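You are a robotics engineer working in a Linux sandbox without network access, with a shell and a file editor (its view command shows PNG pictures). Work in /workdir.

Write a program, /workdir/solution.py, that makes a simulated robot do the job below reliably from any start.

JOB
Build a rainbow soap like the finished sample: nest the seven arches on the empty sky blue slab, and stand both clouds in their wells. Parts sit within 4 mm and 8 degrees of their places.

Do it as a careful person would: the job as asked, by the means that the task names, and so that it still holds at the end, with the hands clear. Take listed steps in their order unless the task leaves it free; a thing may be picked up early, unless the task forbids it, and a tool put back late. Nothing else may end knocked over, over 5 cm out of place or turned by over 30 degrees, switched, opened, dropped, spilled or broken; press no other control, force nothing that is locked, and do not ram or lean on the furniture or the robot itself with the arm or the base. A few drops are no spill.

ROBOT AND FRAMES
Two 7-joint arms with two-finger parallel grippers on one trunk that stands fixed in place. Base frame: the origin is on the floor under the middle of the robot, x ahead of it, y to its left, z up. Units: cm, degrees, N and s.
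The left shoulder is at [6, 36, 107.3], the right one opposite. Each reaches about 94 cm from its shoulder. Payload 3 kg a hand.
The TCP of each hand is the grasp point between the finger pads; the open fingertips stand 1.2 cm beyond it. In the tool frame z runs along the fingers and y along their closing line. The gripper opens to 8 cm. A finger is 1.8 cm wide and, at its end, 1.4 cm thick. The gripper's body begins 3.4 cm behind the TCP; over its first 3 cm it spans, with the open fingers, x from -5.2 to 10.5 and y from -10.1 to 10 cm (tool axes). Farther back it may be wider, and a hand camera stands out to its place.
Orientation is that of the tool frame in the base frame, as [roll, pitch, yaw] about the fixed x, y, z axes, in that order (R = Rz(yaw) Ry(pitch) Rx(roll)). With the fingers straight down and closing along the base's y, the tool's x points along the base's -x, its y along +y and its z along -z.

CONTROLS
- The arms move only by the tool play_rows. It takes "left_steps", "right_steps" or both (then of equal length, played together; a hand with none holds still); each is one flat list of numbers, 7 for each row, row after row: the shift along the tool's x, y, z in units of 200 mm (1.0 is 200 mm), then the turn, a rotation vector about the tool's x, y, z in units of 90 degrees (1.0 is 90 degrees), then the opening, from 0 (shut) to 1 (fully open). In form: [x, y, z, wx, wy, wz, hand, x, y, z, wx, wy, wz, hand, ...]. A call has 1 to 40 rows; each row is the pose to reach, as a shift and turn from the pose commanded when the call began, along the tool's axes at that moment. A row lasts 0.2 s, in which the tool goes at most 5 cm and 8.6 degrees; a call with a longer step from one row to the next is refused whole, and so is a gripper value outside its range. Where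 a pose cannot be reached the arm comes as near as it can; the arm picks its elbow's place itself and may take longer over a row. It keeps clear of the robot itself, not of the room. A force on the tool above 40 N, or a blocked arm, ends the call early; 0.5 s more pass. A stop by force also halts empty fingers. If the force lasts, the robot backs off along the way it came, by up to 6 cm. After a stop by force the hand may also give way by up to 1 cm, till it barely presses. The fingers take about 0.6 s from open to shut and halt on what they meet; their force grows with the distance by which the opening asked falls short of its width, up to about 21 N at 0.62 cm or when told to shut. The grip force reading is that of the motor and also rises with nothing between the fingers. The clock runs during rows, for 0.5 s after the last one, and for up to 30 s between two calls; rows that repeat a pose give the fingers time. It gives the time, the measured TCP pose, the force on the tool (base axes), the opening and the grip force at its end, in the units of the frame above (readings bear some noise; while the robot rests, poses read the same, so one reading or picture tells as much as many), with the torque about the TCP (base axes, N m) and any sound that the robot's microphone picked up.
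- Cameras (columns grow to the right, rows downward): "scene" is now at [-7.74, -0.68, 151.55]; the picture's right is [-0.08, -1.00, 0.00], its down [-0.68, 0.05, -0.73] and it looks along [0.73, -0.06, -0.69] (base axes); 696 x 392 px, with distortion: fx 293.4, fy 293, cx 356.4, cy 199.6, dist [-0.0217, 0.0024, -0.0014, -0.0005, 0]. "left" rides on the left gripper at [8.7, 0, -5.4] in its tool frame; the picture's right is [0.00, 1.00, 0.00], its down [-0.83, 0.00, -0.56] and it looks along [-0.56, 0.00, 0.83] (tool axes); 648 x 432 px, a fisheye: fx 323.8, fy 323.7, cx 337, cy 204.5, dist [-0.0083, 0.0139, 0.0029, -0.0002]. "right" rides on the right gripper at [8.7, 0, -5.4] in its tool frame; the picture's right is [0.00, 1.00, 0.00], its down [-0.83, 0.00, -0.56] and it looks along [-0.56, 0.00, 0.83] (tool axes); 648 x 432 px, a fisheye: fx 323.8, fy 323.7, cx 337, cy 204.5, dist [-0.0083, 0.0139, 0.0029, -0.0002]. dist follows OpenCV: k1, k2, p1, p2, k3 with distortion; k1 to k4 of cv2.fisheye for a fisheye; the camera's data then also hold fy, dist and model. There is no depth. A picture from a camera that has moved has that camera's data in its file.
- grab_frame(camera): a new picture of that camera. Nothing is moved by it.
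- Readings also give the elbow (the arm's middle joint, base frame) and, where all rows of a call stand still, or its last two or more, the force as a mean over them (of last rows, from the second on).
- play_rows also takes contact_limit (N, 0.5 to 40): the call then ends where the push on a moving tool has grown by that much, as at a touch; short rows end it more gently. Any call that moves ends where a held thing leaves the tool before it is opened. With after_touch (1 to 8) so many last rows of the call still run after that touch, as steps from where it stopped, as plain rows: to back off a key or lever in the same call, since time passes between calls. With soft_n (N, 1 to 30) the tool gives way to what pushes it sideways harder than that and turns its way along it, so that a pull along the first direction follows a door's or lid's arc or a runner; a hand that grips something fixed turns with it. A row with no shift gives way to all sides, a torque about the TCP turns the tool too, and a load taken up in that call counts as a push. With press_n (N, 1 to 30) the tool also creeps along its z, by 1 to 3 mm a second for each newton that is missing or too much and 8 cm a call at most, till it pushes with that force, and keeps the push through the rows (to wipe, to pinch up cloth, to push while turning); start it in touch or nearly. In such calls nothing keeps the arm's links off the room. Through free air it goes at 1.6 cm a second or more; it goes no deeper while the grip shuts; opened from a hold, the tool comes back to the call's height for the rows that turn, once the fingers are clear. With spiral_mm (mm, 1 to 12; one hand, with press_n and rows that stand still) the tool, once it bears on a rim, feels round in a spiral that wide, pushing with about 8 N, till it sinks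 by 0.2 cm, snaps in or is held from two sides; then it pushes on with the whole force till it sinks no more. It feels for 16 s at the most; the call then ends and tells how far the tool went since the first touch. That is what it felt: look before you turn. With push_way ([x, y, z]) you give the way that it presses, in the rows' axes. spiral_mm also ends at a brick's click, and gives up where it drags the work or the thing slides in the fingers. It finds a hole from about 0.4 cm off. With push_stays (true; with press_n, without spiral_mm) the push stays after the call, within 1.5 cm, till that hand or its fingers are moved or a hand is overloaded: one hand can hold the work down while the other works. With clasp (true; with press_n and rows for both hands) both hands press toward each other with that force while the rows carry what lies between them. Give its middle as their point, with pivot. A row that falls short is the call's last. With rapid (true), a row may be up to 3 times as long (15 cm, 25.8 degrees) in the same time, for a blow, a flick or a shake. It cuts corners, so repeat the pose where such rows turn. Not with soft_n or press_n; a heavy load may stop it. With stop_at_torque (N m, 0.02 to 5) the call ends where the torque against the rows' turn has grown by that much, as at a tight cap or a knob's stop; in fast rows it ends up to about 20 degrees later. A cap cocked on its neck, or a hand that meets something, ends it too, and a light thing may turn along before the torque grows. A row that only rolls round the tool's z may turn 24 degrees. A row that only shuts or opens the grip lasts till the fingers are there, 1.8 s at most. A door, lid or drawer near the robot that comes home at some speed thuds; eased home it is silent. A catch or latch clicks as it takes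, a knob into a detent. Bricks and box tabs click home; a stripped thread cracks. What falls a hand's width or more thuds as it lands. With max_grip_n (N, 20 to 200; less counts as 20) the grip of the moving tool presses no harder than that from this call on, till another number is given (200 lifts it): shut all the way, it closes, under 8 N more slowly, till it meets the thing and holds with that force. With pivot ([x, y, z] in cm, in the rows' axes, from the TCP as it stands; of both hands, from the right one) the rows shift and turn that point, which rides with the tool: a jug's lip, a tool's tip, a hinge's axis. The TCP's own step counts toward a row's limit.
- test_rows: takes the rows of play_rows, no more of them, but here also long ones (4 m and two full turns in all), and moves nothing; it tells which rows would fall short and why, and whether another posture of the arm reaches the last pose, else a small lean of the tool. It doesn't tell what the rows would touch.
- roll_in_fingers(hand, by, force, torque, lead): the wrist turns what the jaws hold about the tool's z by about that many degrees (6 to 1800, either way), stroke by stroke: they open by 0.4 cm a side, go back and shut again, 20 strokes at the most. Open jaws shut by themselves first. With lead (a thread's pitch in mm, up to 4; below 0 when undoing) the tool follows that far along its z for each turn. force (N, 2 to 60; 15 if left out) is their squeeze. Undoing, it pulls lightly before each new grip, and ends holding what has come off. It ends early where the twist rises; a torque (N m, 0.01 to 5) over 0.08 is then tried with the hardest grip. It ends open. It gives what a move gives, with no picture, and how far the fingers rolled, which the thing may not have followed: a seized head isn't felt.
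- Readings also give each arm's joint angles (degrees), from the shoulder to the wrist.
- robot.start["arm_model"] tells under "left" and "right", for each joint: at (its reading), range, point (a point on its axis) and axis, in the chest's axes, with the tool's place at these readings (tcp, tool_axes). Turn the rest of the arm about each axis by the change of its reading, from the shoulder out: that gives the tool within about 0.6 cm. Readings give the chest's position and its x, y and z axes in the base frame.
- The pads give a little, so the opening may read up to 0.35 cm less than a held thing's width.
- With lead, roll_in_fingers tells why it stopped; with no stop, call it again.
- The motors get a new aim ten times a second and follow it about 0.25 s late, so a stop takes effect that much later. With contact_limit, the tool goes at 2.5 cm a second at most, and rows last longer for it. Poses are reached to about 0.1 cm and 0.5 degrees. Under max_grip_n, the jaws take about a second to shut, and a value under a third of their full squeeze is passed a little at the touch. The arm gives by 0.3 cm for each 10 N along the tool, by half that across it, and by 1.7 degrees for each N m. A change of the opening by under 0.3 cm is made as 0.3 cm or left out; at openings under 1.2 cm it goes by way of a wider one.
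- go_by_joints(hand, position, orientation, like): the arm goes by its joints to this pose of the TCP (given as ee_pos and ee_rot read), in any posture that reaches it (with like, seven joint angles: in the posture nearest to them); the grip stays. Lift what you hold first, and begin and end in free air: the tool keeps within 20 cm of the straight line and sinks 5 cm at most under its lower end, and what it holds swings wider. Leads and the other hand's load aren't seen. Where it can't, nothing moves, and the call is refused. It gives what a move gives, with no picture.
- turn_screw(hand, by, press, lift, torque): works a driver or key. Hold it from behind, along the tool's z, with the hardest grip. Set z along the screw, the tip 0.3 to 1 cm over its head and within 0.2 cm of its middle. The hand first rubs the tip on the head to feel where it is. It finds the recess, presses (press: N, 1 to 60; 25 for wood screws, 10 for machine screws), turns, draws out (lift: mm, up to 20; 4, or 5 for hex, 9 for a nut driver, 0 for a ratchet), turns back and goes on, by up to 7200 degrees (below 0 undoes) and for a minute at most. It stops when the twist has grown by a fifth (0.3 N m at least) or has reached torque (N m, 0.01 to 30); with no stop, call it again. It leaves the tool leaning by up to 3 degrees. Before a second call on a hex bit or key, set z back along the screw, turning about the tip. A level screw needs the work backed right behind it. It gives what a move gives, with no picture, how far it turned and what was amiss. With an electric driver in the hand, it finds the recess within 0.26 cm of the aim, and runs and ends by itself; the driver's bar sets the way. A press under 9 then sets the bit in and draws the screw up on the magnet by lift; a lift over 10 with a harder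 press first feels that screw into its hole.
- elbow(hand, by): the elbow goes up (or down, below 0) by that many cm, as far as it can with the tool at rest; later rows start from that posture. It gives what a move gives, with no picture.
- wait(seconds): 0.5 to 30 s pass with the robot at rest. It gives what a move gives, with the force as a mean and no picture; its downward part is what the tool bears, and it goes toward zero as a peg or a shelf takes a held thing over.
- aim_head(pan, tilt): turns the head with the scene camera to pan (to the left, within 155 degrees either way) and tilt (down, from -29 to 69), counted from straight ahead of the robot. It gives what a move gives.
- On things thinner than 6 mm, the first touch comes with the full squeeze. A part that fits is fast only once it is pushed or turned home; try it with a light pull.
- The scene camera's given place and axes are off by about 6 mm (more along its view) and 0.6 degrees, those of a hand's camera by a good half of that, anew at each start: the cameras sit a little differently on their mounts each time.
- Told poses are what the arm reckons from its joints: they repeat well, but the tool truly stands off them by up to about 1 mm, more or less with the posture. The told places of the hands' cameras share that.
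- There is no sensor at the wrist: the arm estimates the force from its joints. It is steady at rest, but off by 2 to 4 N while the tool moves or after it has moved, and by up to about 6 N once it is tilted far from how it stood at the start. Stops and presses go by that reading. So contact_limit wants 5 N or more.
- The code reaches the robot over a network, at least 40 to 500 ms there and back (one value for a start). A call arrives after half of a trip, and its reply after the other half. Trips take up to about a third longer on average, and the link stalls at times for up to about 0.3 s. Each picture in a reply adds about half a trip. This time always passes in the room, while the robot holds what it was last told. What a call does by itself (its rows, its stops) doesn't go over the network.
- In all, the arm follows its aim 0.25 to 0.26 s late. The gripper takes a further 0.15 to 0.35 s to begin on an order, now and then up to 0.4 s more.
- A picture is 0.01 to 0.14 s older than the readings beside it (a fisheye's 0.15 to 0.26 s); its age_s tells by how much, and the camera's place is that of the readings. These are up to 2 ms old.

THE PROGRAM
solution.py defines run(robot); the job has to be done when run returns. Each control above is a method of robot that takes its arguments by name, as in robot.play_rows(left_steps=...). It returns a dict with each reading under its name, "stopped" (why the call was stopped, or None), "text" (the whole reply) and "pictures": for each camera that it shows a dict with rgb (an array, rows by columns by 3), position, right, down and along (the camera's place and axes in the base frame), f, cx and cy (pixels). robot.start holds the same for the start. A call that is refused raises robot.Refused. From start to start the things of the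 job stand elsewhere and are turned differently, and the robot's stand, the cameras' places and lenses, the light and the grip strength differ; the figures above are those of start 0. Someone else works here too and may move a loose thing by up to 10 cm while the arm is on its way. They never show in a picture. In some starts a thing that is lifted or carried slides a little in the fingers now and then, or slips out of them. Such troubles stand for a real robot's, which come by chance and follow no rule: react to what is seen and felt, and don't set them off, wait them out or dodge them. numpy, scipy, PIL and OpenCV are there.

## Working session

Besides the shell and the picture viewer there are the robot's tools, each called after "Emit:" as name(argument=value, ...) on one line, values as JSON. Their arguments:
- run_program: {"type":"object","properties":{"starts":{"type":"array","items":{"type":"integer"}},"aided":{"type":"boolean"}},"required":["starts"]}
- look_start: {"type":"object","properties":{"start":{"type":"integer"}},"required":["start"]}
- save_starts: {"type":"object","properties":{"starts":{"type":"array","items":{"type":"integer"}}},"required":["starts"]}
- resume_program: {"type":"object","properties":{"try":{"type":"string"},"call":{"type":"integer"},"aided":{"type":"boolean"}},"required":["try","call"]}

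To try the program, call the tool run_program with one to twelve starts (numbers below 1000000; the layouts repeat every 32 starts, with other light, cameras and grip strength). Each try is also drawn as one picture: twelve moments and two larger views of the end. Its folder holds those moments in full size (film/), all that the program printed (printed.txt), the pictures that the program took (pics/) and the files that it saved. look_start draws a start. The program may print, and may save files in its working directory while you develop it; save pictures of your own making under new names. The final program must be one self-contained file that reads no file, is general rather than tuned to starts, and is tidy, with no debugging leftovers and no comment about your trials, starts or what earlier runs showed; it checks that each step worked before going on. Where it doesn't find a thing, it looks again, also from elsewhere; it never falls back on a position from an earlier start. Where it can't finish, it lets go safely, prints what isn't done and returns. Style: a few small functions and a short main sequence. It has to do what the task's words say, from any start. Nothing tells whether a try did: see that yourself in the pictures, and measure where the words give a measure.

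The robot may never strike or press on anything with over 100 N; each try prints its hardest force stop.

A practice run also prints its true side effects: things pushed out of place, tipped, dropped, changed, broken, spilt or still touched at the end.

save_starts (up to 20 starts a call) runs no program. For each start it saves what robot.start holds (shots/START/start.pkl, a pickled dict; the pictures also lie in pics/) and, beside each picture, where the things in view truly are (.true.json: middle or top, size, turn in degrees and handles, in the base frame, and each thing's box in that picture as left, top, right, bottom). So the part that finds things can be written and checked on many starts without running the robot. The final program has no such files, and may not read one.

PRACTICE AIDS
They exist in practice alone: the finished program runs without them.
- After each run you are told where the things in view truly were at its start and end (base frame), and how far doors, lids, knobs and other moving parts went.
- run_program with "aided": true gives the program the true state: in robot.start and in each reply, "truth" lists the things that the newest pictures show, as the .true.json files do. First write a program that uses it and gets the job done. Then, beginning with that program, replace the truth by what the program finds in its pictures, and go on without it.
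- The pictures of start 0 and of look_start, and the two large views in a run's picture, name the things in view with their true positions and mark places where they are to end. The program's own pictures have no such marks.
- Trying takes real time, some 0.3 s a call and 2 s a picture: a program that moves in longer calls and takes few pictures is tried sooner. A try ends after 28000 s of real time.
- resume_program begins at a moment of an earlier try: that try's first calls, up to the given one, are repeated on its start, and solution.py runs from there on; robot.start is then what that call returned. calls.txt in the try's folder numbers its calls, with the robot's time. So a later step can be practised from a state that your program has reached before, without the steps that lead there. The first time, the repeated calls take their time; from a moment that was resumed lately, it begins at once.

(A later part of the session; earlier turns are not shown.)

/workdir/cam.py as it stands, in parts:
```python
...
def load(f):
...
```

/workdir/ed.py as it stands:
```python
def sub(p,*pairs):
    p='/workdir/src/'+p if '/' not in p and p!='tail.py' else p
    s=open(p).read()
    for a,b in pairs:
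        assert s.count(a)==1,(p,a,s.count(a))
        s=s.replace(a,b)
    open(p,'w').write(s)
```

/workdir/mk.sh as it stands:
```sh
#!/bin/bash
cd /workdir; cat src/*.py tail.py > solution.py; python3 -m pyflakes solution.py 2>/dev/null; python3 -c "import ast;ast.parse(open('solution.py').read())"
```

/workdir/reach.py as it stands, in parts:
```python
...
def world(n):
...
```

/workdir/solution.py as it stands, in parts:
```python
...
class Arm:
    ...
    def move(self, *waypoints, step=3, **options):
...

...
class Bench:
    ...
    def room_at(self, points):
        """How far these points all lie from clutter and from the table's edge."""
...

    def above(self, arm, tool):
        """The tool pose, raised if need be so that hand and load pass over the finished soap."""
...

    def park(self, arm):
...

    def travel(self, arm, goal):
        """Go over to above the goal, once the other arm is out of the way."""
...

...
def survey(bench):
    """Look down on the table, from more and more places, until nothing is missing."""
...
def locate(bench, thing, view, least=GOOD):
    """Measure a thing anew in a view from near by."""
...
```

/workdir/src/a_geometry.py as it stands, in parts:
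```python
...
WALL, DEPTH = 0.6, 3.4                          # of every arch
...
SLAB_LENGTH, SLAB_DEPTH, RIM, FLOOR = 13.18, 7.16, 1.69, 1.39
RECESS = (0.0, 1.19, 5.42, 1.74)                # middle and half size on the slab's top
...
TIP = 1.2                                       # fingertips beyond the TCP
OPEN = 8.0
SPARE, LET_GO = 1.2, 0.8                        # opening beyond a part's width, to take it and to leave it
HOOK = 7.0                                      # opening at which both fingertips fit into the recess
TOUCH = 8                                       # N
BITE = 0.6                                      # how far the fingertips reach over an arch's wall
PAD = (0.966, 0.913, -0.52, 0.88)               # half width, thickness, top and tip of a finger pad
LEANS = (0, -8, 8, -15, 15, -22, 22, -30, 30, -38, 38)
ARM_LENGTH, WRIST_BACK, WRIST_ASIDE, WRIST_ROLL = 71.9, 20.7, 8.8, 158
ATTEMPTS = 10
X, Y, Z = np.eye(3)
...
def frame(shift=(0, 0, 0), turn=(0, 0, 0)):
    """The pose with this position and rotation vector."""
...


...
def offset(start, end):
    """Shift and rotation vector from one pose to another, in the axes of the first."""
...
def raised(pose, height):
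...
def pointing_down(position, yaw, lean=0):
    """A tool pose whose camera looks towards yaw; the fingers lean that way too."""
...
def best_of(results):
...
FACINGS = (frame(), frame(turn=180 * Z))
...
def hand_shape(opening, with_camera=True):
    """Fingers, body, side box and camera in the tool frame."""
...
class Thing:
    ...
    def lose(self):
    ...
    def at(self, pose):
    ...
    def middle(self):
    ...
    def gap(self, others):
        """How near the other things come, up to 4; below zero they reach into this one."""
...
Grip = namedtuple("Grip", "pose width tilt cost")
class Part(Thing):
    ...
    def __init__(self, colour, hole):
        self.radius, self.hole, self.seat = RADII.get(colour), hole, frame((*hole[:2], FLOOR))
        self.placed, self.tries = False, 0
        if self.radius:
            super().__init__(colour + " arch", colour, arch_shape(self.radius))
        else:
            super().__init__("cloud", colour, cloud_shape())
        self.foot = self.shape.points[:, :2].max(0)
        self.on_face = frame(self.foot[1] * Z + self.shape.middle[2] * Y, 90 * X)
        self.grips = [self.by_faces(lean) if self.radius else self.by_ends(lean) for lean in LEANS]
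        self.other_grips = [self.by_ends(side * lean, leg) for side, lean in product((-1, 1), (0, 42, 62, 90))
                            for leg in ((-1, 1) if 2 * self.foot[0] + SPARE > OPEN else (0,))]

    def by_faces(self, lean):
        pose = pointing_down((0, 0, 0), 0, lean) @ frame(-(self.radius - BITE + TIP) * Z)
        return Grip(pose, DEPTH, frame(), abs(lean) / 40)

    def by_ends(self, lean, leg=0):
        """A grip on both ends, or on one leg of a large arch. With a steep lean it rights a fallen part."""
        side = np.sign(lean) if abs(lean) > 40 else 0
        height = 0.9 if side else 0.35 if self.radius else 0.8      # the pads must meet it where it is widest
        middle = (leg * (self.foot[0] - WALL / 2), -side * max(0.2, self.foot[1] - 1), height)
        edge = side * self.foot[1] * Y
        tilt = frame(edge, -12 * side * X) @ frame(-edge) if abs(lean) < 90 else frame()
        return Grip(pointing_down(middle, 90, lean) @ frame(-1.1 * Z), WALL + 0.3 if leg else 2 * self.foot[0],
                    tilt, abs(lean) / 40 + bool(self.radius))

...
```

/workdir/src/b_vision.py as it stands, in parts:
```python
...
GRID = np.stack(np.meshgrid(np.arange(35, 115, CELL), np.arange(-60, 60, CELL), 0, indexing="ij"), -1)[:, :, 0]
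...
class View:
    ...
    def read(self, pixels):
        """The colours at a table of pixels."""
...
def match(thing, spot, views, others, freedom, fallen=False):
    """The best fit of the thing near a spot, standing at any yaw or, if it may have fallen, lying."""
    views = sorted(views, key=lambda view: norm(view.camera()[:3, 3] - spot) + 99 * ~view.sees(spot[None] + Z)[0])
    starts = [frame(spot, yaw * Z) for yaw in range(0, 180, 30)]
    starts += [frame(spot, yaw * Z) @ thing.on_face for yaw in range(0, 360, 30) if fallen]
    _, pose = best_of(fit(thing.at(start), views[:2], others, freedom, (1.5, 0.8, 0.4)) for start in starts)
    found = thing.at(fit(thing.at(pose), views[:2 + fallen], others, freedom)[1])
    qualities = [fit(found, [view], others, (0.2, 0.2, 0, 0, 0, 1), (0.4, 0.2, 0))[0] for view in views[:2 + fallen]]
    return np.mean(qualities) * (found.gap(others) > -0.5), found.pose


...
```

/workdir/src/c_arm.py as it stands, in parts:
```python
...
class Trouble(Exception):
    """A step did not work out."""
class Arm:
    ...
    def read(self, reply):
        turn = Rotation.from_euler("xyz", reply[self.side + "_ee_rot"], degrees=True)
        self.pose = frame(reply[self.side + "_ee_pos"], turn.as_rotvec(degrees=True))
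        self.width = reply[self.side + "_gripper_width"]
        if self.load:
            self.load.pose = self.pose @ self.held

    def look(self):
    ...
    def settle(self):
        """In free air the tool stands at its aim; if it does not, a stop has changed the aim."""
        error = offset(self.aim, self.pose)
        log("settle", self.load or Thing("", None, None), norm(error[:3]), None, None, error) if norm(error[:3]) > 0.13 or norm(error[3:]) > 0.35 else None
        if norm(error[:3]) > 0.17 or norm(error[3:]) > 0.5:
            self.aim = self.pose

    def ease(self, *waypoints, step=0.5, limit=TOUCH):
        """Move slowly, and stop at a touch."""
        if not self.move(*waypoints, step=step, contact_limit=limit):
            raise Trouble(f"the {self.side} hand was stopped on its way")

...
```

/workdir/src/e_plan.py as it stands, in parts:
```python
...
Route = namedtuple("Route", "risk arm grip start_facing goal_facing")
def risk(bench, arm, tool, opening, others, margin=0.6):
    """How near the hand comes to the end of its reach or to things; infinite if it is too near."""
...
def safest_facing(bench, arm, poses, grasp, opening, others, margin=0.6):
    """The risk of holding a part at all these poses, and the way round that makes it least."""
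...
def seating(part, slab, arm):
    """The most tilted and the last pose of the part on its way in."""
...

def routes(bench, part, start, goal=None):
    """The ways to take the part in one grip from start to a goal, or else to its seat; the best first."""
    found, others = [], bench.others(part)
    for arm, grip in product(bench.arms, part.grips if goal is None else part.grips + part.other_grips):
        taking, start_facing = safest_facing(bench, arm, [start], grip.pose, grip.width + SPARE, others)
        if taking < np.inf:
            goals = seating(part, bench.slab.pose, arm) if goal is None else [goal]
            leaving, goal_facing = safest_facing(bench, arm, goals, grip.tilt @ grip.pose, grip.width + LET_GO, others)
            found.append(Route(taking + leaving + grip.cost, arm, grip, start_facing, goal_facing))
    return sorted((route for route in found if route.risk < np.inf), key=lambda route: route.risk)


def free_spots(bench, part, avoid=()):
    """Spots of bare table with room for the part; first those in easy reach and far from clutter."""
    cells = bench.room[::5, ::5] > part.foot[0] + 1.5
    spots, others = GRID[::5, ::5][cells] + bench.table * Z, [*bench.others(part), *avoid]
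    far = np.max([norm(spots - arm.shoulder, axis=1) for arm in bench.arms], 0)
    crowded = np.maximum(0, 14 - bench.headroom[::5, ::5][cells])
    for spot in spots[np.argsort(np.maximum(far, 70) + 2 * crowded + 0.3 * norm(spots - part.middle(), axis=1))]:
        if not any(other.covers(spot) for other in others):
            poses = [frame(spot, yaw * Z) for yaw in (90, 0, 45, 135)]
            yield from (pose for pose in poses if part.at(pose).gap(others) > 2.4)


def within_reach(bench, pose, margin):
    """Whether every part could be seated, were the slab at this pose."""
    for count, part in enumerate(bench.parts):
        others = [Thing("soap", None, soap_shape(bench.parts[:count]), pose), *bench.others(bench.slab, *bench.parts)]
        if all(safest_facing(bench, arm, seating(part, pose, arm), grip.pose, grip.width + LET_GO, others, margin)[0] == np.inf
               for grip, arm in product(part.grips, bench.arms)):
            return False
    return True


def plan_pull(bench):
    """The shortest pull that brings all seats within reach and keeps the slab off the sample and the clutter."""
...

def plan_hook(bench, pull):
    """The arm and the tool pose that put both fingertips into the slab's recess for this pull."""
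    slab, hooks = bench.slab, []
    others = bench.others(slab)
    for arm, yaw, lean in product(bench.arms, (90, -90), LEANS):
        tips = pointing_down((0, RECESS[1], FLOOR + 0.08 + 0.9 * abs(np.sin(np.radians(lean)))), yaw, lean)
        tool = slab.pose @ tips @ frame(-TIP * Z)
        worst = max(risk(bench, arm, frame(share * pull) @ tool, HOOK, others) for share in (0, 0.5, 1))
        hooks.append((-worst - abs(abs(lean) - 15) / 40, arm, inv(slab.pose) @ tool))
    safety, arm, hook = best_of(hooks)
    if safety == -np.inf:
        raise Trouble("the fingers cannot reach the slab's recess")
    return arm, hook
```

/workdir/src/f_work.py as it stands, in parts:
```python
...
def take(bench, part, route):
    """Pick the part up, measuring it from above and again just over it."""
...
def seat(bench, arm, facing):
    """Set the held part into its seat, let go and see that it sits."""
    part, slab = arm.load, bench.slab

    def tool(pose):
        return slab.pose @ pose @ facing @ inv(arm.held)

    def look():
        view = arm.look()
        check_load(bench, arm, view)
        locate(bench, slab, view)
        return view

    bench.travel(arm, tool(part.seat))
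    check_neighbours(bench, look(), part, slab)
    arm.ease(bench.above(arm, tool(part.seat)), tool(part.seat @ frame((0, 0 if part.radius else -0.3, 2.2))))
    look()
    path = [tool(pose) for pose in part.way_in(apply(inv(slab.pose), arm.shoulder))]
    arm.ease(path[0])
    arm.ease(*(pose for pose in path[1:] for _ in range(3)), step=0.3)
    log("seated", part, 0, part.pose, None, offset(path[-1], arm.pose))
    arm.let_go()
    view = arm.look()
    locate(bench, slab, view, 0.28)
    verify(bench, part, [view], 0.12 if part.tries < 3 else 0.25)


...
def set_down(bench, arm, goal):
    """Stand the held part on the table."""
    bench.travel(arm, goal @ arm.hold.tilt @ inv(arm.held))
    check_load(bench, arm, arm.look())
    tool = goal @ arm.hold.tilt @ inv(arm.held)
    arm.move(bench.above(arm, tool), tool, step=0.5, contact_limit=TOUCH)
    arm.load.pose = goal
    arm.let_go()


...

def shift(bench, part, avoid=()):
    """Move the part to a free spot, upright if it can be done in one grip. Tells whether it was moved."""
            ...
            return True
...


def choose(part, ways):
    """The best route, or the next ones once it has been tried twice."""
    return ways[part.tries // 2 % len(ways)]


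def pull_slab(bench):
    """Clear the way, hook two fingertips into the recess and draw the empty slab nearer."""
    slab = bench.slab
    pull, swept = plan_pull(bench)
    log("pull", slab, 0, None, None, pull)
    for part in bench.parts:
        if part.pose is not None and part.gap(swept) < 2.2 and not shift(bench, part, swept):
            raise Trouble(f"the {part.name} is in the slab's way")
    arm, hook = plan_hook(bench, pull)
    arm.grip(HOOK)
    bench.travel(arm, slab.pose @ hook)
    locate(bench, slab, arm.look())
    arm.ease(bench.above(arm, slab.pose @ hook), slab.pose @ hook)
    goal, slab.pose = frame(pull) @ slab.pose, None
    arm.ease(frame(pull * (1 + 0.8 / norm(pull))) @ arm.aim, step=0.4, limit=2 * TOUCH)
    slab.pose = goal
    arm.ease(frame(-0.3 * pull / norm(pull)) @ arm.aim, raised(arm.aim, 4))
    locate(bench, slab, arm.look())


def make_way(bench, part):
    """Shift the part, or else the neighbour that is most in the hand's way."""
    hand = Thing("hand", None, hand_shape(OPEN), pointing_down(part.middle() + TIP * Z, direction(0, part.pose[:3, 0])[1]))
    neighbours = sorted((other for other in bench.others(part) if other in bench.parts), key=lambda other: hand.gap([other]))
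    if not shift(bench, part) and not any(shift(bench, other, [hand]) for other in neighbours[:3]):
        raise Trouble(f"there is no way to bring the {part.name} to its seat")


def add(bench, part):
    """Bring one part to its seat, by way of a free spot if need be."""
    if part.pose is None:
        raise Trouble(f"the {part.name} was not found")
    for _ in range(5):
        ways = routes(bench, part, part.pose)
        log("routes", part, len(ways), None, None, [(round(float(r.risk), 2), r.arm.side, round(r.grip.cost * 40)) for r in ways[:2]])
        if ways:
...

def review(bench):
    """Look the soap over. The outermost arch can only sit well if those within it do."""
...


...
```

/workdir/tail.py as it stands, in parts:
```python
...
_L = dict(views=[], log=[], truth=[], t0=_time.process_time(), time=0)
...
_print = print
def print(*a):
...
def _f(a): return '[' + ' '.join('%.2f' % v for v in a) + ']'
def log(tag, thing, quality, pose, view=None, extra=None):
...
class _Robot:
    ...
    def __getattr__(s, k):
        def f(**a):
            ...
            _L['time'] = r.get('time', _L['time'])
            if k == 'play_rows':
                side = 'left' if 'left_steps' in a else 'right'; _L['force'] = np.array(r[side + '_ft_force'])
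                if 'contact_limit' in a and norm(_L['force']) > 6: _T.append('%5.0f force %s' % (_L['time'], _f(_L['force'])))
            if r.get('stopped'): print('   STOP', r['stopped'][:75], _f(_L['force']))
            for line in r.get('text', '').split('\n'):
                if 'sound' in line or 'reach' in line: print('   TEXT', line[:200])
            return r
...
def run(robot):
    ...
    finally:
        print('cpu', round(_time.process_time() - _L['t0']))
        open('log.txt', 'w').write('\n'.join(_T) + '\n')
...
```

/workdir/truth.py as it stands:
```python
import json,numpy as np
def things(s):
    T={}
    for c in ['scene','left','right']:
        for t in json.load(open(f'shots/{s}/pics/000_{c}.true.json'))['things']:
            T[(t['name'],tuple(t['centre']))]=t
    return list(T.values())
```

```bash
cd /workdir && python3 - <<'EOF'
from ed import sub
sub('a_geometry.py',
("TOUCH = 8                                       # N\n","TOUCH = 15                                      # N\n"),
("""        self.on_face = frame(self.foot[1] * Z + self.shape.middle[2] * Y, 90 * X)
        self.grips = [self.by_faces(lean) if self.radius else self.by_ends(lean) for lean in LEANS]
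        self.other_grips = [self.by_ends(side * lean, leg) for side, lean in product((-1, 1), (0, 42, 62, 90))
                            for leg in ((-1, 1) if 2 * self.foot[0] + SPARE > OPEN else (0,))]

    def by_faces(self, lean):
        pose = pointing_down((0, 0, 0), 0, lean) @ frame(-(self.radius - BITE + TIP) * Z)
        return Grip(pose, DEPTH, frame(), abs(lean) / 40)
""","""        self.on_face = frame(self.foot[1] * Z + self.shape.middle[2] * Y, 90 * X)
        self.on_back = frame(2 * self.shape.middle[2] * Z, 180 * X)
        legs = (-1, 1) if 2 * self.foot[0] + SPARE > OPEN else (0,)
        faces, ends = ([hold(lean) for lean in LEANS] for hold in (self.by_faces, self.by_ends))
        self.seating_grips = faces if self.radius else ends
        self.grips = faces + (ends[:1] if self.radius else ends) * (legs == (0,))
        self.grips += [self.by_ends(side * lean, leg) for side, lean, leg in product((-1, 1), STEEP_LEANS, legs)]

    def by_faces(self, lean):
        pose = pointing_down((0, 0, 0), 0, lean) @ frame(-((self.radius or 1.8) - BITE + TIP) * Z)
        return Grip(pose, 2 * self.foot[1], frame(), abs(lean) / 40)
"""),
("""        height = 0.9 if side else 0.35 if self.radius else 0.8      # the pads must meet it where it is widest
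""","""        height = 0.9 if 40 < abs(lean) <= 90 else 0.35 if self.radius else 0.8      # where it is widest
"""),
("LEANS = (0, -8, 8, -15, 15, -22, 22, -30, 30, -38, 38)\n","LEANS = (0, -8, 8, -15, 15, -22, 22, -30, 30, -38, 38)\nSTEEP_LEANS = (42, 62, 90, 118, 152)\n"),
)
sub('b_vision.py',
("""    starts += [frame(spot, yaw * Z) @ thing.on_face for yaw in range(0, 360, 30) if fallen]
""","""    if fallen:
        starts += [start @ rest for start in starts for rest in (thing.on_face, FACINGS[1] @ thing.on_face, thing.on_back)]
"""))
sub('c_arm.py',
("""    def ease(self, *waypoints, step=0.5, limit=TOUCH):""","""    def ease(self, *waypoints, step=0.5):"""),
("contact_limit=limit)","contact_limit=TOUCH)"))
s=open('src/e_plan.py').read()
a=s.index('def routes('); b=s.index('def free_spots(')
s=s[:a]+'''def holds(bench, start, grips, others):
    """The ways to get hold of a part at this pose, as routes that have no goal yet."""
    found = []
    for arm, grip in product(bench.arms, grips):
        taking, facing = safest_facing(bench, arm, [start], grip.pose, grip.width + SPARE, others)
        found.append(Route(taking + grip.cost, arm, grip, facing, None))
    return [route for route in found if route.risk < np.inf]


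def routes(bench, part, beginnings, goal=None):
    """Those holds that also let the part be set down at a goal, or else in its seat; the best first."""
    found, others = [], bench.others(part)
    for route in beginnings:
        arm, grip = route.arm, route.grip
        goals = seating(part, bench.slab.pose, arm) if goal is None else [goal]
        leaving, facing = safest_facing(bench, arm, goals, grip.tilt @ grip.pose, grip.width + LET_GO, others)
        found.append(route._replace(risk=route.risk + leaving, goal_facing=facing))
    return sorted((route for route in found if route.risk < np.inf), key=lambda route: route.risk)


def routes_to_seat(bench, part, start):
    return routes(bench, part, holds(bench, start, part.seating_grips, bench.others(part)))


'''+s[b:]
s=s.replace("product(part.grips, bench.arms)","product(part.seating_grips, bench.arms)")
a=s.index('def plan_hook(')
s=s[:a]+'''def plan_drag(bench, part):
    """The short slide that gives a hemmed-in part the most room."""
    def room(way):
        swept = [part.at(frame(share * way) @ part.pose) for share in (0.1, 0.3, 0.6, 1)]
        return sum(min(thing.gap(bench.others(part)), bench.room_at(thing.points()) - 0.5) for thing in swept)

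    return max((4 * frame(turn=yaw * Z)[:3, 0] for yaw in range(0, 360, 15)), key=room)


def hooks(slab):
    """Tool poses that put both fingertips into the slab's recess, each with a cost."""
    for yaw, lean in product((90, -90), LEANS):
        tips = pointing_down((0, RECESS[1], FLOOR + 0.08 + 0.9 * abs(np.sin(np.radians(lean)))), yaw, lean)
        yield slab.pose @ tips @ frame(-TIP * Z), abs(abs(lean) - 15) / 40


def presses(part):
    """Tool poses that press the shut fingertips lightly on the part's top, each with a cost."""
    points = part.points()
    top = points[points[:, 2] > points[:, 2].max() - 0.05]
    spot = (top.mean(0) if part.pose[2, 2] > 0.7 else top[norm(top - top.mean(0), axis=1).argmin()]) - 0.2 * Z
    for yaw, lean in product(range(0, 360, 30), LEANS[::2]):
        yield pointing_down(spot, yaw, lean) @ frame((-0.9 * np.sign(lean), 0, -TIP)), abs(lean) / 40


def safest_stroke(bench, thing, way, tools, opening):
    """The arm and the tool pose, on the thing, that are safest all along the way."""
    others, strokes = bench.others(thing), []
    for (tool, cost), arm in product(tools, bench.arms):
        worst = max(risk(bench, arm, frame(share * way) @ tool, opening, others) for share in (0, 0.5, 1))
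        strokes.append((-worst - cost, arm, inv(thing.pose) @ tool))
    safety, arm, tool = best_of(strokes)
    if safety == -np.inf:
        raise Trouble(f"the fingers cannot get at the {thing.name}")
    return arm, tool
'''
open('src/e_plan.py','w').write(s)
s=open('src/f_work.py').read()
a=s.index('def shift('); b=s.index('def review(')
s=s[:a]+'''def choose(part, ways):
    """The best route, or the next ones once it has been tried twice."""
    return ways[part.tries // 2 % len(ways)]


def shift(bench, part, avoid=()):
    """Move the part to a free spot, upright if it can be done in one grip. Tells whether it was moved."""
    beginnings = holds(bench, part.pose, part.grips, bench.others(part))
    spots = list(islice(free_spots(bench, part, avoid), 60))
    lying = [frame(spot[:3, 3], -90 * Z) @ part.on_face for spot in spots if part.pose[2, 2] < 0.7]
    for goal in spots + [goal for goal in lying if part.at(goal).gap([*bench.others(part), *avoid]) > 2.4]:
        ways = routes(bench, part, beginnings, goal)
        if ways and (avoid or goal[2, 2] < 0.7 or routes_to_seat(bench, part, goal)):
            route = choose(part, ways)
            log("shift", part, len(ways), goal, None, (round(float(route.risk), 2), route.arm.side, round(route.grip.cost * 40)))
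            take(bench, part, route)
            set_down(bench, route.arm, goal @ route.goal_facing)
            return True
    return False


def slide(bench, thing, way, tools, opening):
    """Slide a thing over the table with the fingertips."""
    arm, tool = safest_stroke(bench, thing, way, tools, opening)
    log("slide", thing, 0, thing.pose, None, way)
    arm.grip(opening)
    bench.travel(arm, thing.pose @ tool)
    locate(bench, thing, arm.look())
    arm.ease(bench.above(arm, thing.pose @ tool), thing.pose @ tool)
    goal, thing.pose, play = frame(way) @ thing.pose, None, 0.1 * opening * way / norm(way)
    arm.ease(frame(way + play) @ arm.aim, step=0.4)
    arm.ease(frame(-0.4 * play) @ arm.aim, raised(arm.aim, 4))
    thing.pose = goal
    locate(bench, thing, arm.look())


def make_way(bench, part, avoid=()):
    """Shift the part. If it is hemmed in, shift a neighbour that is in the hand's way, or drag it clear."""
    if shift(bench, part, avoid):
        return
    loose = [other for other in bench.others(part) if other in bench.parts]
    hands = [Thing("hand", None, hand_shape(route.grip.width + SPARE), part.pose @ route.start_facing @ route.grip.pose)
             for route in holds(bench, part.pose, part.grips, bench.others(*bench.parts))]
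    in_the_way = {hand: [other for other in loose if hand.gap([other]) < 0.2] for hand in hands}
    for hand in sorted(hands, key=lambda hand: len(in_the_way[hand]))[:3]:
        if any(shift(bench, other, [hand, *avoid]) for other in in_the_way[hand]):
            return
    slide(bench, part, plan_drag(bench, part), presses(part), 0)


def pull_slab(bench):
    """Clear the way, hook two fingertips into the recess and draw the empty slab nearer."""
    pull, swept = plan_pull(bench)
    log("pull", bench.slab, 0, None, None, pull)
    for _ in range(15):
        in_the_way = [part for part in bench.others() if part in bench.parts and part.gap(swept) < 2.2]
        if not in_the_way:
            return slide(bench, bench.slab, pull, hooks(bench.slab), HOOK)
        make_way(bench, in_the_way[-1], swept)
    raise Trouble("the slab's way cannot be cleared")


def add(bench, part):
    """Bring one part to its seat, by way of a free spot if need be."""
    if part.pose is None:
        raise Trouble(f"the {part.name} was not found")
    for _ in range(5):
        ways = routes_to_seat(bench, part, part.pose)
        log("routes", part, len(ways), None, None, [(round(float(r.risk), 2), r.arm.side, round(r.grip.cost * 40)) for r in ways[:2]])
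        if ways:
            route = choose(part, ways)
            take(bench, part, route)
            return seat(bench, route.arm, route.goal_facing)
        make_way(bench, part)
    raise Trouble(f"there is no way to bring the {part.name} to its seat")


'''+s[b:]
s=s.replace("0.12 if part.tries < 3 else 0.25","0.12 if part.radius and part.tries < 3 else 0.25")
open('src/f_work.py','w').write(s)
sub('tail.py',("""            if k == 'play_rows':
""","""            if k == 'play_rows':
                for sd in ('left', 'right'):
                    _L[sd] = r[sd + '_joint angles']; _L['elbow'] = min(_L.get('elbow', 999), r[sd + '_elbow'][2])
"""),("""print('cpu', round(_time.process_time() - _L['t0']))""","""print('cpu', round(_time.process_time() - _L['t0']), 'elbow', _L.get('elbow'), [round(a) for sd in ('left', 'right') for a in _L.get(sd, [])])"""))
EOF
cat > exp_drop.py <<'EOF'


# ================= development only: deliberate drops
import random as _random
_D = dict(n=0)
_play = Arm.play
def _play2(arm, poses, **options):
    if 'rng' not in _D: _D['rng'] = _random.Random(int(abs(arm.first_view.rgb.sum())) + SEED)
    rng = _D['rng']
    if arm.load and not options and len(poses) > 5 and _D['n'] < MAXD and rng.random() < PD:
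        k = rng.randrange(3, len(poses)); part = arm.load
        rows = [np.r_[offset(arm.aim, pose) / (20, 20, 20, 90, 90, 90), min(1, (arm.hold.width + 1.2) / OPEN) if i >= k - 1 else 0] for i, pose in enumerate(poses[:k] + poses[k - 1:k] * 4)]
        arm.load = None; _D['n'] += 1
        arm.read(arm.robot.play_rows(**{arm.side + '_steps': np.ravel(rows).tolist()})); arm.aim = poses[k - 1]; arm.opening = arm.hold.width + 1.2
        part.lose()
        raise Trouble(f'DROP {part.name} at {_f((arm.pose @ arm.held)[:3, 3])}')
    return _play(arm, poses, **options)
Arm.play = _play2
EOF
cat > mkdrop.sh <<'EOF'
#!/bin/bash
cd /workdir; (cat src/*.py tail.py; echo "PD, MAXD, SEED = $1, $2, $3"; cat exp_drop.py) > solution.py
EOF
chmod +x mkdrop.sh; ./mk.sh
cat > t3.py <<'EOF'
from reach import *
import time
b=world(4); b.room=np.full(GRID.shape[:2],0.); b.room[60:110,60:240]=9; b.headroom=b.room+9
for part in b.parts[:8]:
    keep=part.pose; res=[]
    for name,rest in (('face',part.on_face),('back',part.on_back)):
        r=''
        for y in range(0,360,45):
            part.pose=frame((70,-35,76),y*Z)@rest
            beg=holds(b,part.pose,part.grips,b.others(part))
            spots=list(islice(free_spots(b,part),8))
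            up=any(routes(b,part,beg,g) for g in spots)
            ly=any(routes(b,part,beg,frame(g[:3,3],-90*Z)@part.on_face) for g in spots)
            r+='U' if up else 'l' if ly else '-'
        res.append(name+' '+r)
    part.pose=frame(spots[0][:3,3],-90*Z)@part.on_face
    res.append(any(routes(b,part,holds(b,part.pose,part.grips,b.others(part)),g) for g in spots))
    part.pose=keep
    print(part.name,len(part.grips),res,flush=True)
EOF
python3 t3.py
```

```text
purple arch 22 ['face UUUUUUUU', 'back --------', True]
blue arch 22 ['face UUUUUUUU', 'back --------', True]
teal arch 22 ['face UUUUUUUU', 'back lll-lll-', False]
green arch 22 ['face UUUUUUUU', 'back lll-lll-', False]
yellow arch 31 ['face UUUUUUUU', 'back lll-lll-', True]
orange arch 31 ['face UUUUUUUU', 'back lll-lll-', True]
red arch 31 ['face UUUUUUUU', 'back llllllll', True]
cloud 32 ['face UUUUUUUU', 'back --------', False]
```

```bash
cd /workdir && python3 - <<'EOF'
from ed import sub
s=open('src/f_work.py').read()
a=s.index('def choose('); b=s.index('def slide(')
s=s[:a]+'''def shift(bench, part, avoid=()):
    """Move the part to a free spot. Tells whether there was a way to do that."""
    for goal, route in shifts(bench, part, avoid):
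        log("shift", part, 0, goal, None, (round(float(route.risk), 2), route.arm.side, round(route.grip.cost * 40)))
        take(bench, part, route)
        set_down(bench, route.arm, goal @ route.goal_facing)
        return True
    return False


'''+s[b:]
open('src/f_work.py','w').write(s)
sub('e_plan.py',('''def within_reach(''','''def choose(part, ways):
    """The best route, or the next ones once it has been tried twice."""
    return ways[part.tries // 2 % len(ways)]


def shifts(bench, part, avoid):
    """Goals on the table, with a route to each: upright, or else lying so that the next grip rights the part."""
    others, spots = bench.others(part), list(islice(free_spots(bench, part, avoid), 60))
    beginnings = holds(bench, part.pose, part.grips, others)
    for goal in spots:
        ways = routes(bench, part, beginnings, goal)
        if ways and (avoid or routes_to_seat(bench, part, goal)):
            yield goal, choose(part, ways)
    for goal in [spot @ facing @ part.on_face for spot, facing in product(spots, FACINGS) if part.pose[2, 2] < 0.7]:
        ways = routes(bench, part, beginnings, goal) if part.at(goal).gap([*others, *avoid]) > 2.4 else []
        next_holds = holds(bench, goal, part.grips, others) if ways else []
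        if any(routes(bench, part, next_holds, spot) for spot in spots[:12]):
            yield goal, choose(part, ways)


def within_reach('''))
EOF
cat > t3.py <<'EOF'
from reach import *
import time
b=world(4); b.room=np.full(GRID.shape[:2],0.); b.room[60:110,60:240]=9; b.headroom=b.room+9
for part in b.parts[:8]:
    keep=part.pose; res=[]; t=time.time()
    for name,rest in (('face',part.on_face),('back',part.on_back)):
        r=''
        for y in range(0,360,45):
            part.pose=frame((70,-35,76),y*Z)@rest
            g=next(shifts(b,part,()),None)
            r+='-' if g is None else 'U' if g[0][2,2]>.7 else 'l'
        res.append(name+' '+r)
    part.pose=keep
    print(part.name,len(part.grips),res,round(time.time()-t),flush=True)
EOF
python3 t3.py
```

```text
purple arch 22 ['face UUUUUUUU', 'back llllllll'] 4
blue arch 22 ['face UUUUUUUU', 'back llllllll'] 5
teal arch 22 ['face UUUUUUUU', 'back llllllll'] 5
green arch 22 ['face UUUUUUUU', 'back llllllll'] 5
yellow arch 31 ['face UUUUUUUU', 'back llllllll'] 4
orange arch 31 ['face UUUUUUUU', 'back llllllll'] 6
red arch 31 ['face UUUUUUUU', 'back llllllll'] 6
cloud 32 ['face UUUUUUUU', 'back --------'] 6
```

```bash
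cd /workdir && python3 - <<'EOF'
from ed import sub
sub('a_geometry.py',("""        height = 0.9 if 40 < abs(lean) <= 90 else 0.35 if self.radius else 0.8      # where it is widest
""","""        height = 0.35 if abs(lean) > 90 or (self.radius and not side) else 0.85     # where it is widest
"""))
EOF
./mk.sh
```

```text
(no output)
```

Emit:
run_program(starts=[0,9], aided=true)

```text
start 0: the program ran to its end; ended at 429 s after 217 calls; force stops 0; side effects: none; picture: runs/020_start0/film.png
truly, at the start (base frame, cm): sky blue soap slab middle [79.5, -0.8, 77.1], turned -93.0 degrees; purple soap arch middle [75.7, -13.8, 76.7], turned 26.0 degrees; blue soap arch middle [70.8, 7.3, 77.0], turned 107.0 degrees; teal soap arch middle [69.4, -22.1, 77.4], turned -88.0 degrees; green soap arch middle [64.7, 6.3, 77.7], turned -86.0 degrees; yellow soap arch middle [62.9, -23.7, 78.0], turned 67.0 degrees; orange soap arch middle [63.7, -7.5, 78.4], turned -92.0 degrees; red soap arch middle [66.2, 20.5, 78.7], turned -111.0 degrees; soap cloud middle [72.0, -5.2, 77.3], turned 177.0 degrees; soap cloud middle [80.4, -17.8, 77.3], turned 88.0 degrees; sample sign middle [72.9, 17.7, 77.1], turned -92.0 degrees; finished rainbow soap middle [80.2, 15.4, 79.4], turned -86.0 degrees
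truly, at the end (base frame, cm): sky blue soap slab middle [75.5, -1.9, 77.1], turned -93.0 degrees; purple soap arch middle [76.7, -1.9, 78.1], turned 87.0 degrees; blue soap arch middle [76.7, -1.9, 78.4], turned 87.0 degrees; teal soap arch middle [76.7, -1.9, 78.8], turned -93.0 degrees; green soap arch middle [76.7, -1.9, 79.1], turned -93.0 degrees; yellow soap arch middle [76.7, -2.0, 79.4], turned 87.0 degrees; orange soap arch middle [76.7, -1.9, 79.8], turned -93.0 degrees; red soap arch middle [76.7, -1.9, 80.1], turned -93.0 degrees; soap cloud middle [73.6, 2.0, 78.7], turned -93.0 degrees; soap cloud middle [73.2, -5.4, 78.7], turned 87.0 degrees
429 cpu 29 elbow 107.6 [51, -48, -48, 143, -34, 76, 24, -45, -37, 34, 144, 21, 69, -24]

start 9: the program ran to its end; ended at 505 s after 232 calls; force stops 0; side effects: none; picture: runs/020_start9/film.png
truly, at the start (base frame, cm): sky blue soap slab middle [74.1, -9.6, 77.1], turned -146.0 degrees; purple soap arch middle [65.3, -16.4, 76.7], turned 28.0 degrees; blue soap arch middle [77.3, 3.1, 77.0], turned -30.0 degrees; teal soap arch middle [59.9, -22.5, 77.4], turned -70.0 degrees; green soap arch middle [77.5, 14.6, 77.7], turned -37.0 degrees; yellow soap arch middle [49.7, -11.3, 78.0], turned -126.0 degrees; orange soap arch middle [59.4, -3.3, 78.4], turned -117.0 degrees; red soap arch middle [94.4, 22.1, 78.7], turned -22.0 degrees; soap cloud middle [68.6, 2.7, 77.3], turned -156.0 degrees; soap cloud middle [64.3, -6.7, 77.3], turned -144.0 degrees; soap base cube middle [72.8, -24.6, 77.8], turned -40.0 degrees; soap base cube middle [76.1, -27.0, 77.8], turned -12.0 degrees; soap base cube middle [77.0, -22.0, 77.8], turned -73.0 degrees; soap cube tub middle [78.9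, -26.5, 78.2], turned -42.0 degrees; soap base cube middle [80.5, -27.0, 77.8], turned -33.0 degrees; sample sign middle [83.0, 10.4, 77.1], turned -134.0 degrees
truly, at the end (base frame, cm): sky blue soap slab middle [71.3, -10.1, 77.1], turned -147.0 degrees; blue soap arch middle [71.9, -11.2, 78.4], turned 33.0 degrees; teal soap arch middle [72.0, -11.1, 78.8], turned -147.0 degrees; green soap arch middle [72.0, -11.1, 79.1], turned 33.0 degrees; yellow soap arch middle [72.0, -11.1, 79.4], turned -147.0 degrees; orange soap arch middle [72.0, -11.1, 79.8], turned -147.0 degrees; red soap arch middle [72.0, -11.1, 80.1], turned 33.0 degrees; soap cloud middle [67.0, -10.3, 78.7], turned -147.0 degrees; soap cloud middle [73.2, -6.2, 78.7], turned -147.0 degrees
412    TEXT left hand out of reach, approached as far as the arm can: row 7 (row 7: joint 1 at its end (1 is at the shoulder); short by 2.9 cm and 2.0 deg
412 Trouble: the left hand did not get there.
505 cpu 33 elbow 105.9 [78, -79, -57, 140, -57, 102, 45, -56, -43, 42, 144, 28, 72, -31]
```

```bash
cd /workdir && python3 - <<'EOF'
import pickle
s=pickle.load(open('shots/0/start.pkl','rb'))
m=s['arm_model']['left']
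print(m.keys() if isinstance(m,dict) else type(m))
for k,v in m.items(): print(k,v)
EOF
grep -B6 -A8 "out of reach" runs/020_start9/log.txt | cut -c1-200
```

```text
dict_keys(['at', 'range', 'point', 'axis', 'slides', 'tcp', 'tool_axes'])
at [6.17, -2.78, 7.3, 120.89, 0.41, 61.88, 13.25]
range [[-164.0, 164.0], [-99.0, 99.0], [-164.0, 164.0], [6.0, 174.0], [-164.0, 164.0], [-33.0, 179.0], [-209.0, 119.0]]
point [[6.0, 36.0, 0.0], [6.0, 36.0, 0.0], [4.47, 36.17, 31.56], [12.49, 34.24, 31.96], [49.22, 25.52, 21.13], [49.22, 25.52, 21.13], [57.79, 23.5, 10.43]]
axis [[0.0, 0.0, -1.0], [0.1075, 0.9942, 0.0], [0.0483, -0.0052, -0.9988], [0.2328, 0.9725, 0.0062], [-0.8584, 0.2025, 0.4714], [0.2295, 0.9733, -0.0001], [0.0, 0.0001, 1.0]]
slides [False, False, False, False, False, False, False]
tcp [57.78, 23.5, 0.43]
tool_axes [[-1.0, 0.0004, 0.0], [0.0004, 1.0, -0.0001], [0.0, -0.0001, -1.0]]
  387 verify cloud q0.95 [73.43 -6.16 77.36] -149.3 err [-0.01 0.03 -0.01] -2.3 tilt 0 [-0.08 -0.07 -0.05 0.52 1.66 -2.54] v54
  387 routes cloud q8.00 [(1.61, 'left', 8), (1.64, 'right', 8)]
  401 locate cloud q0.98 [68.41 2.82 76.02] -156.9 err [-0.19 0.12 0.05] -0.9 tilt 0 v55
  401 share sample q0.68 (0.82,) v55
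  405 locate cloud q0.90 [68.39 2.85 76.02] -157.0 err [-0.21 0.15 0.05] -1.0 tilt 0 v56
  410 taken cloud q0.00 [68.39 2.85 76.02] -156.8 err [-0.21 0.15 0.05] -0.8 tilt 0 ('left', 3.9)
  412 ##    TEXT left hand out of reach, approached as far as the arm can: row 7 (row 7: joint 1 at its end (1 is at the shoulder); short by 2.9 cm and 2.0 degrees)
  412 ## Trouble: the left hand did not get there.
  427 settle cloud q0.14 [-0.06 -0.11 -0.06 -0.13 -0.10 -0.20]
  427 load cloud q0.98 [57.09 -2.26 83.54] -134.7 err [-0.19 -0.07 -0.03] 0.3 tilt 3 [-0.15 -0.00 0.33 -0.94 -0.04 0.06] v59
  453 verify red arch q0.90 [72.18 -11.15 77.33] -146.8 err [-0.02 -0.04 -0.09] 0.2 tilt 0 [-0.01 0.06 -0.08 0.16 0.00 -0.02] v60
  453 verify cloud q0.85 [73.43 -6.18 77.35] -147.4 err [0.04 0.00 -0.02] -0.4 tilt 0 [-0.07 -0.05 -0.06 -0.74 -0.15 -0.64] v60
  453 routes cloud q8.00 [(1.58, 'right', 8), (1.6, 'left', 8)]
  458 locate cloud q1.00 [57.22 -1.99 76.02] 45.7 err [0.02 0.01 -0.05] -0.3 tilt 0 v63
  461 locate cloud q1.00 [57.18 -1.98 76.02] 45.7 err [-0.02 0.02 -0.05] -0.3 tilt 0 v64
```

```bash
cd /workdir && cat > exp_elbow.py <<'EOF'


def run(robot):
    bench = Bench(robot); survey(bench)
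    def show(tag, r=None):
        print(tag, [round(a) for a in _L[arm.side]])
    arm = bench.arms[1]
    show('after survey')
    for k in range(3):
        bench.travel(arm, pointing_down((70, -5, 84), -60)); show('far')
        bench.travel(arm, pointing_down((60, 20, 84), 40)); show('near')
        bench.park(arm); show('parked')
    for where in (None, pointing_down((70, -5, 84), -60), pointing_down((80, 10, 84), 20, 15)):
        if where is not None: bench.travel(arm, where); show('there')
        r = robot.elbow(hand='left', by=40)
        arm.read(r)
        print('elbow', [round(a) for a in r['left_joint angles']], r['left_elbow'], _f(offset(arm.aim, arm.pose)), r['stopped'])
        _print(r['text'][:250])
        arm.move(raised(arm.aim, 1)); print(_f(offset(arm.aim, arm.pose)))
EOF
cat src/*.py exp_elbow.py tail.py > solution.py
```

```text
(no output)
```

Emit:
run_program(starts=[3], aided=true)

```text
start 3: the program ran to its end; ended at 125 s after 41 calls; force stops 0; side effects: none; picture: runs/021_start3/film.png
truly, at the start (base frame, cm): sky blue soap slab middle [78.5, -14.5, 77.1], turned -90.0 degrees; purple soap arch middle [81.7, -25.2, 76.7], turned -170.0 degrees; blue soap arch middle [66.5, 3.4, 77.0], turned -20.0 degrees; teal soap arch middle [80.5, -33.0, 77.4], turned 109.0 degrees; green soap arch middle [62.4, -9.5, 77.7], turned -78.0 degrees; yellow soap arch middle [70.8, -33.8, 78.0], turned -121.0 degrees; orange soap arch middle [65.6, -21.0, 78.4], turned -114.0 degrees; red soap arch middle [63.8, 14.7, 78.7], turned 92.0 degrees; soap cloud middle [72.0, -0.8, 77.3], turned 72.0 degrees; soap cloud middle [69.9, -7.0, 77.3], turned -19.0 degrees; sample sign middle [72.2, 7.6, 77.1], turned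 -90.0 degrees; finished rainbow soap middle [79.8, 6.1, 79.4], turned -84.0 degrees
truly, at the end (base frame, cm): sky blue soap slab middle [78.5, -14.5, 77.1], turned -90.0 degrees; purple soap arch middle [81.7, -25.2, 76.7], turned -170.0 degrees; blue soap arch middle [66.5, 3.4, 77.0], turned -20.0 degrees; teal soap arch middle [80.5, -33.0, 77.4], turned 109.0 degrees; green soap arch middle [62.4, -9.5, 77.7], turned -78.0 degrees; yellow soap arch middle [70.8, -33.8, 78.0], turned -121.0 degrees; orange soap arch middle [65.6, -21.0, 78.4], turned -114.0 degrees; red soap arch middle [63.8, 14.7, 78.7], turned 92.0 degrees; soap cloud middle [72.0, -0.8, 77.3], turned 72.0 degrees; soap cloud middle [69.9, -7.0, 77.3], turned -19.0 degrees; finished rainbow soap middle [79.8, 6.1, 79.4], turned -84.0 degrees; sample sign middle [72.2, 7.6, 77.1], turned -90.0 degrees; spoon middle [95.5, 8.0, 76.9], turned 12.0 degrees; pouring jug middle [97.5, 22.0, 83.2], turned -155.0 degrees; blue bar mould middle [109.5, 6.0, 77.7], turned 0.0 degrees; soap base cube middle [90.0, -21.1, 77.8], turned -28.0 degrees
58 after survey [11, -32, -15, 145, -9, 66, 2]
69 far [31, 54, 3, 69, -3, 58, -26]
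73 near [37, 24, -20, 124, 14, 34, 47]
77 parked [27, -35, -29, 145, -18, 68, 9]
83 far [41, 54, -12, 68, 12, 58, -32]
86 near [54, 28, -37, 123, 29, 37, 37]
90 parked [44, -43, -43, 144, -29, 72, 19]
97 far [51, 58, -29, 68, 28, 61, -40]
101 near [70, 38, -54, 122, 45, 44, 27]
105 parked [130, 39, -142, 144, 25, 70, -27]
106    TEXT left hand out of reach, approached as far as the arm can: row 1
106 elbow [143, 34, -152, 145, 16, 68, -20] [-1.1, 25.89, 137.51] [-0.05 0.05 -0.08 0.00 0.10 -0.10] None
time: 105.8
left_ee_pos: [44.04, 40.06, 109.38]
left_ee_rot: [180.0, -0.1, -179.9]
left_ft_force: [0.2, -0.9, 0.2]
left_ft_torque: [0.08, -0.04, -0.09]
left_gripper_width: 8.01
left_finger_force: 0.0
left_joint angles: [143.0, 34.3, -152.5, 144.7, 16
107 [-0.01 -0.02 -0.06 0.00 0.10 -0.10]
115 there [57, 62, -39, 67, 38, 64, -43]
116    TEXT left hand out of reach, approached as far as the arm can: row 1
116 elbow [41, 54, -12, 68, 12, 58, -32] [30.21, 17.52, 119.1] [0.04 0.07 -0.09 -0.10 0.00 -0.30] None
time: 116.2
left_ee_pos: [70.04, -4.93, 85.12]
left_ee_rot: [179.9, 0.0, 120.3]
left_ft_force: [1.2, -0.2, -0.6]
left_ft_torque: [0.08, 0.1, -0.11]
left_gripper_width: 8.01
left_finger_force: 0.2
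left_joint angles: [40.7, 54.4, -12.3, 68.5, 11.6, 58.
118 [-0.02 -0.01 -0.02 -0.00 0.00 -0.30]
122 there [42, 57, -30, 74, 21, 44, 33]
123    TEXT left hand out of reach, approached as far as the arm can: row 1
123 elbow [30, 53, -13, 75, 1, 42, 43] [33.01, 22.5, 119.81] [-0.03 0.05 0.02 0.13 0.00 0.10] None
time: 123.3
left_ee_pos: [80.01, 10.06, 85.21]
left_ee_rot: [-179.9, 15.0, -160.1]
left_ft_force: [0.8, -0.6, 1.2]
left_ft_torque: [0.05, 0.07, -0.04]
left_gripper_width: 8.01
left_finger_force: 0.1
left_joint angles: [30.3, 53.2, -13.2, 74.6, 0.6, 4
124 [-0.01 0.04 0.01 0.10 0.00 -0.00]
124 cpu 20 elbow 116.79 [30, 52, -13, 75, 1, 43, 43, -29, -32, 20, 145, 12, 66, -16]
```

```bash
cd /workdir && cat > exp_elbow.py <<'EOF'


def run(robot):
    bench = Bench(robot)
    arm = bench.arms[1]
    bench.travel(arm, pointing_down((70, -5, 95), -60))
    for k in range(16):
        r = robot.elbow(hand='left', by=40 if k % 2 else -4)
        arm.read(r)
        _print(round(r['left_joint angles'][2]), _f(offset(arm.aim, arm.pose)))
    arm.move(raised(arm.aim, 1)); print(_f(offset(arm.aim, arm.pose)))
EOF
cat src/*.py exp_elbow.py tail.py > solution.py
```

```text
(no output)
```

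Emit:
run_program(starts=[7], aided=true)

```text
start 7: the program ran to its end; ended at 34 s after 19 calls; force stops 0; side effects: none; picture: runs/022_start7/film.png
truly, at the start (base frame, cm): sky blue soap slab middle [83.5, -14.5, 77.1], turned -96.0 degrees; purple soap arch middle [75.6, -19.7, 76.7], turned 59.0 degrees; blue soap arch middle [75.9, -2.4, 77.0], turned -88.0 degrees; teal soap arch middle [79.3, -29.6, 77.4], turned 83.0 degrees; green soap arch middle [69.2, -5.6, 77.7], turned -102.0 degrees; yellow soap arch middle [70.4, -33.0, 78.0], turned -134.0 degrees; orange soap arch middle [67.3, -16.4, 78.4], turned -87.0 degrees; red soap arch middle [74.6, 21.1, 78.7], turned 145.0 degrees; soap cloud middle [70.4, 12.3, 77.3], turned 174.0 degrees; soap cloud middle [84.9, -33.4, 77.3], turned -129.0 degrees; sample sign middle [73.4, 6.2, 77.1], turned -91.0 degrees
truly, at the end (base frame, cm): sky blue soap slab middle [83.5, -14.5, 77.1], turned -96.0 degrees; purple soap arch middle [75.6, -19.7, 76.7], turned 59.0 degrees; blue soap arch middle [75.9, -2.4, 77.0], turned -88.0 degrees; teal soap arch middle [79.3, -29.6, 77.4], turned 83.0 degrees; green soap arch middle [69.2, -5.6, 77.7], turned -102.0 degrees; yellow soap arch middle [70.4, -33.0, 78.0], turned -134.0 degrees; orange soap arch middle [67.3, -16.4, 78.4], turned -87.0 degrees; red soap arch middle [74.6, 21.1, 78.7], turned 145.0 degrees; soap cloud middle [70.4, 12.3, 77.3], turned 174.0 degrees; soap cloud middle [84.9, -33.4, 77.3], turned -129.0 degrees; sample sign middle [73.4, 6.2, 77.1], turned -91.0 degrees; finished rainbow soap middle [85.2, 6.2, 79.4], turned -90.0 degrees; soap base cube middle [95.0, -21.1, 77.8], turned -28.0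 degrees; soap base cube middle [93.9, -26.0, 77.8], turned 5.0 degrees; soap base cube middle [97.9, -25.3, 77.8], turned 33.0 degrees; soap cube tub middle [99.5, -23.0, 78.2], turned 3.0 degrees
55 [0.04 -0.00 0.01 0.10 -0.00 -0.10]
10    TEXT left hand out of reach, approached as far as the arm can: row 1
23 [0.02 -0.05 0.01 0.10 -0.00 -0.10]
55 [0.04 -0.00 0.00 -0.00 -0.00 -0.20]
13    TEXT left hand out of reach, approached as far as the arm can: row 1
22 [0.01 -0.09 -0.02 0.10 -0.10 -0.10]
55 [0.06 -0.00 0.00 -0.00 -0.10 -0.20]
16    TEXT left hand out of reach, approached as far as the arm can: row 1
23 [0.03 -0.06 0.01 0.10 -0.10 -0.10]
56 [0.07 0.11 -0.07 -0.10 -0.10 -0.10]
20    TEXT left hand out of reach, approached as far as the arm can: row 1
24 [-0.02 -0.03 0.02 0.10 -0.00 0.00]
56 [-0.01 -0.01 -0.04 0.00 0.00 -0.10]
23    TEXT left hand out of reach, approached as far as the arm can: row 1
23 [-0.01 -0.05 0.00 0.10 -0.00 0.00]
54 [0.02 0.01 0.01 0.00 0.00 0.00]
26    TEXT left hand out of reach, approached as far as the arm can: row 1
23 [-0.02 -0.05 -0.01 0.10 -0.00 0.00]
54 [0.01 0.01 0.01 0.00 0.00 0.00]
30    TEXT left hand out of reach, approached as far as the arm can: row 1
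24 [0.00 -0.04 -0.06 0.00 0.00 0.00]
56 [0.02 -0.01 -0.02 -0.00 0.00 -0.10]
33    TEXT left hand out of reach, approached as far as the arm can: row 1
23 [0.01 -0.04 -0.02 0.10 -0.00 0.00]
34 [0.04 -0.00 -0.01 -0.00 -0.00 0.00]
34 cpu 0 elbow 122.7 [18, 48, 23, 65, -18, 70, -19, 0, -31, -5, 145, -3, 65, -3]
```

```bash
cd /workdir && python3 - <<'EOF'
from ed import sub
sub('c_arm.py',
("""        self.width = reply[self.side + "_gripper_width"]
""","""        self.width, self.twist = reply[self.side + "_gripper_width"], reply[self.side + "_joint angles"][2]
"""),
('''        """In free air the tool stands at its aim; if it does not, a stop has changed the aim."""
''','''        """In free air: raise the elbow if it has sunk, and take up the aim anew if a stop has changed it."""
        if abs(self.twist) > 25:
            self.read(self.robot.elbow(hand=self.side, by=40))
'''))
sub('tail.py',("if 'sound' in line or 'reach' in line:","if k != 'elbow' and ('sound' in line or 'reach' in line):"))
EOF
./mkdrop.sh 0.35 4 1
```

```text
(no output)
```

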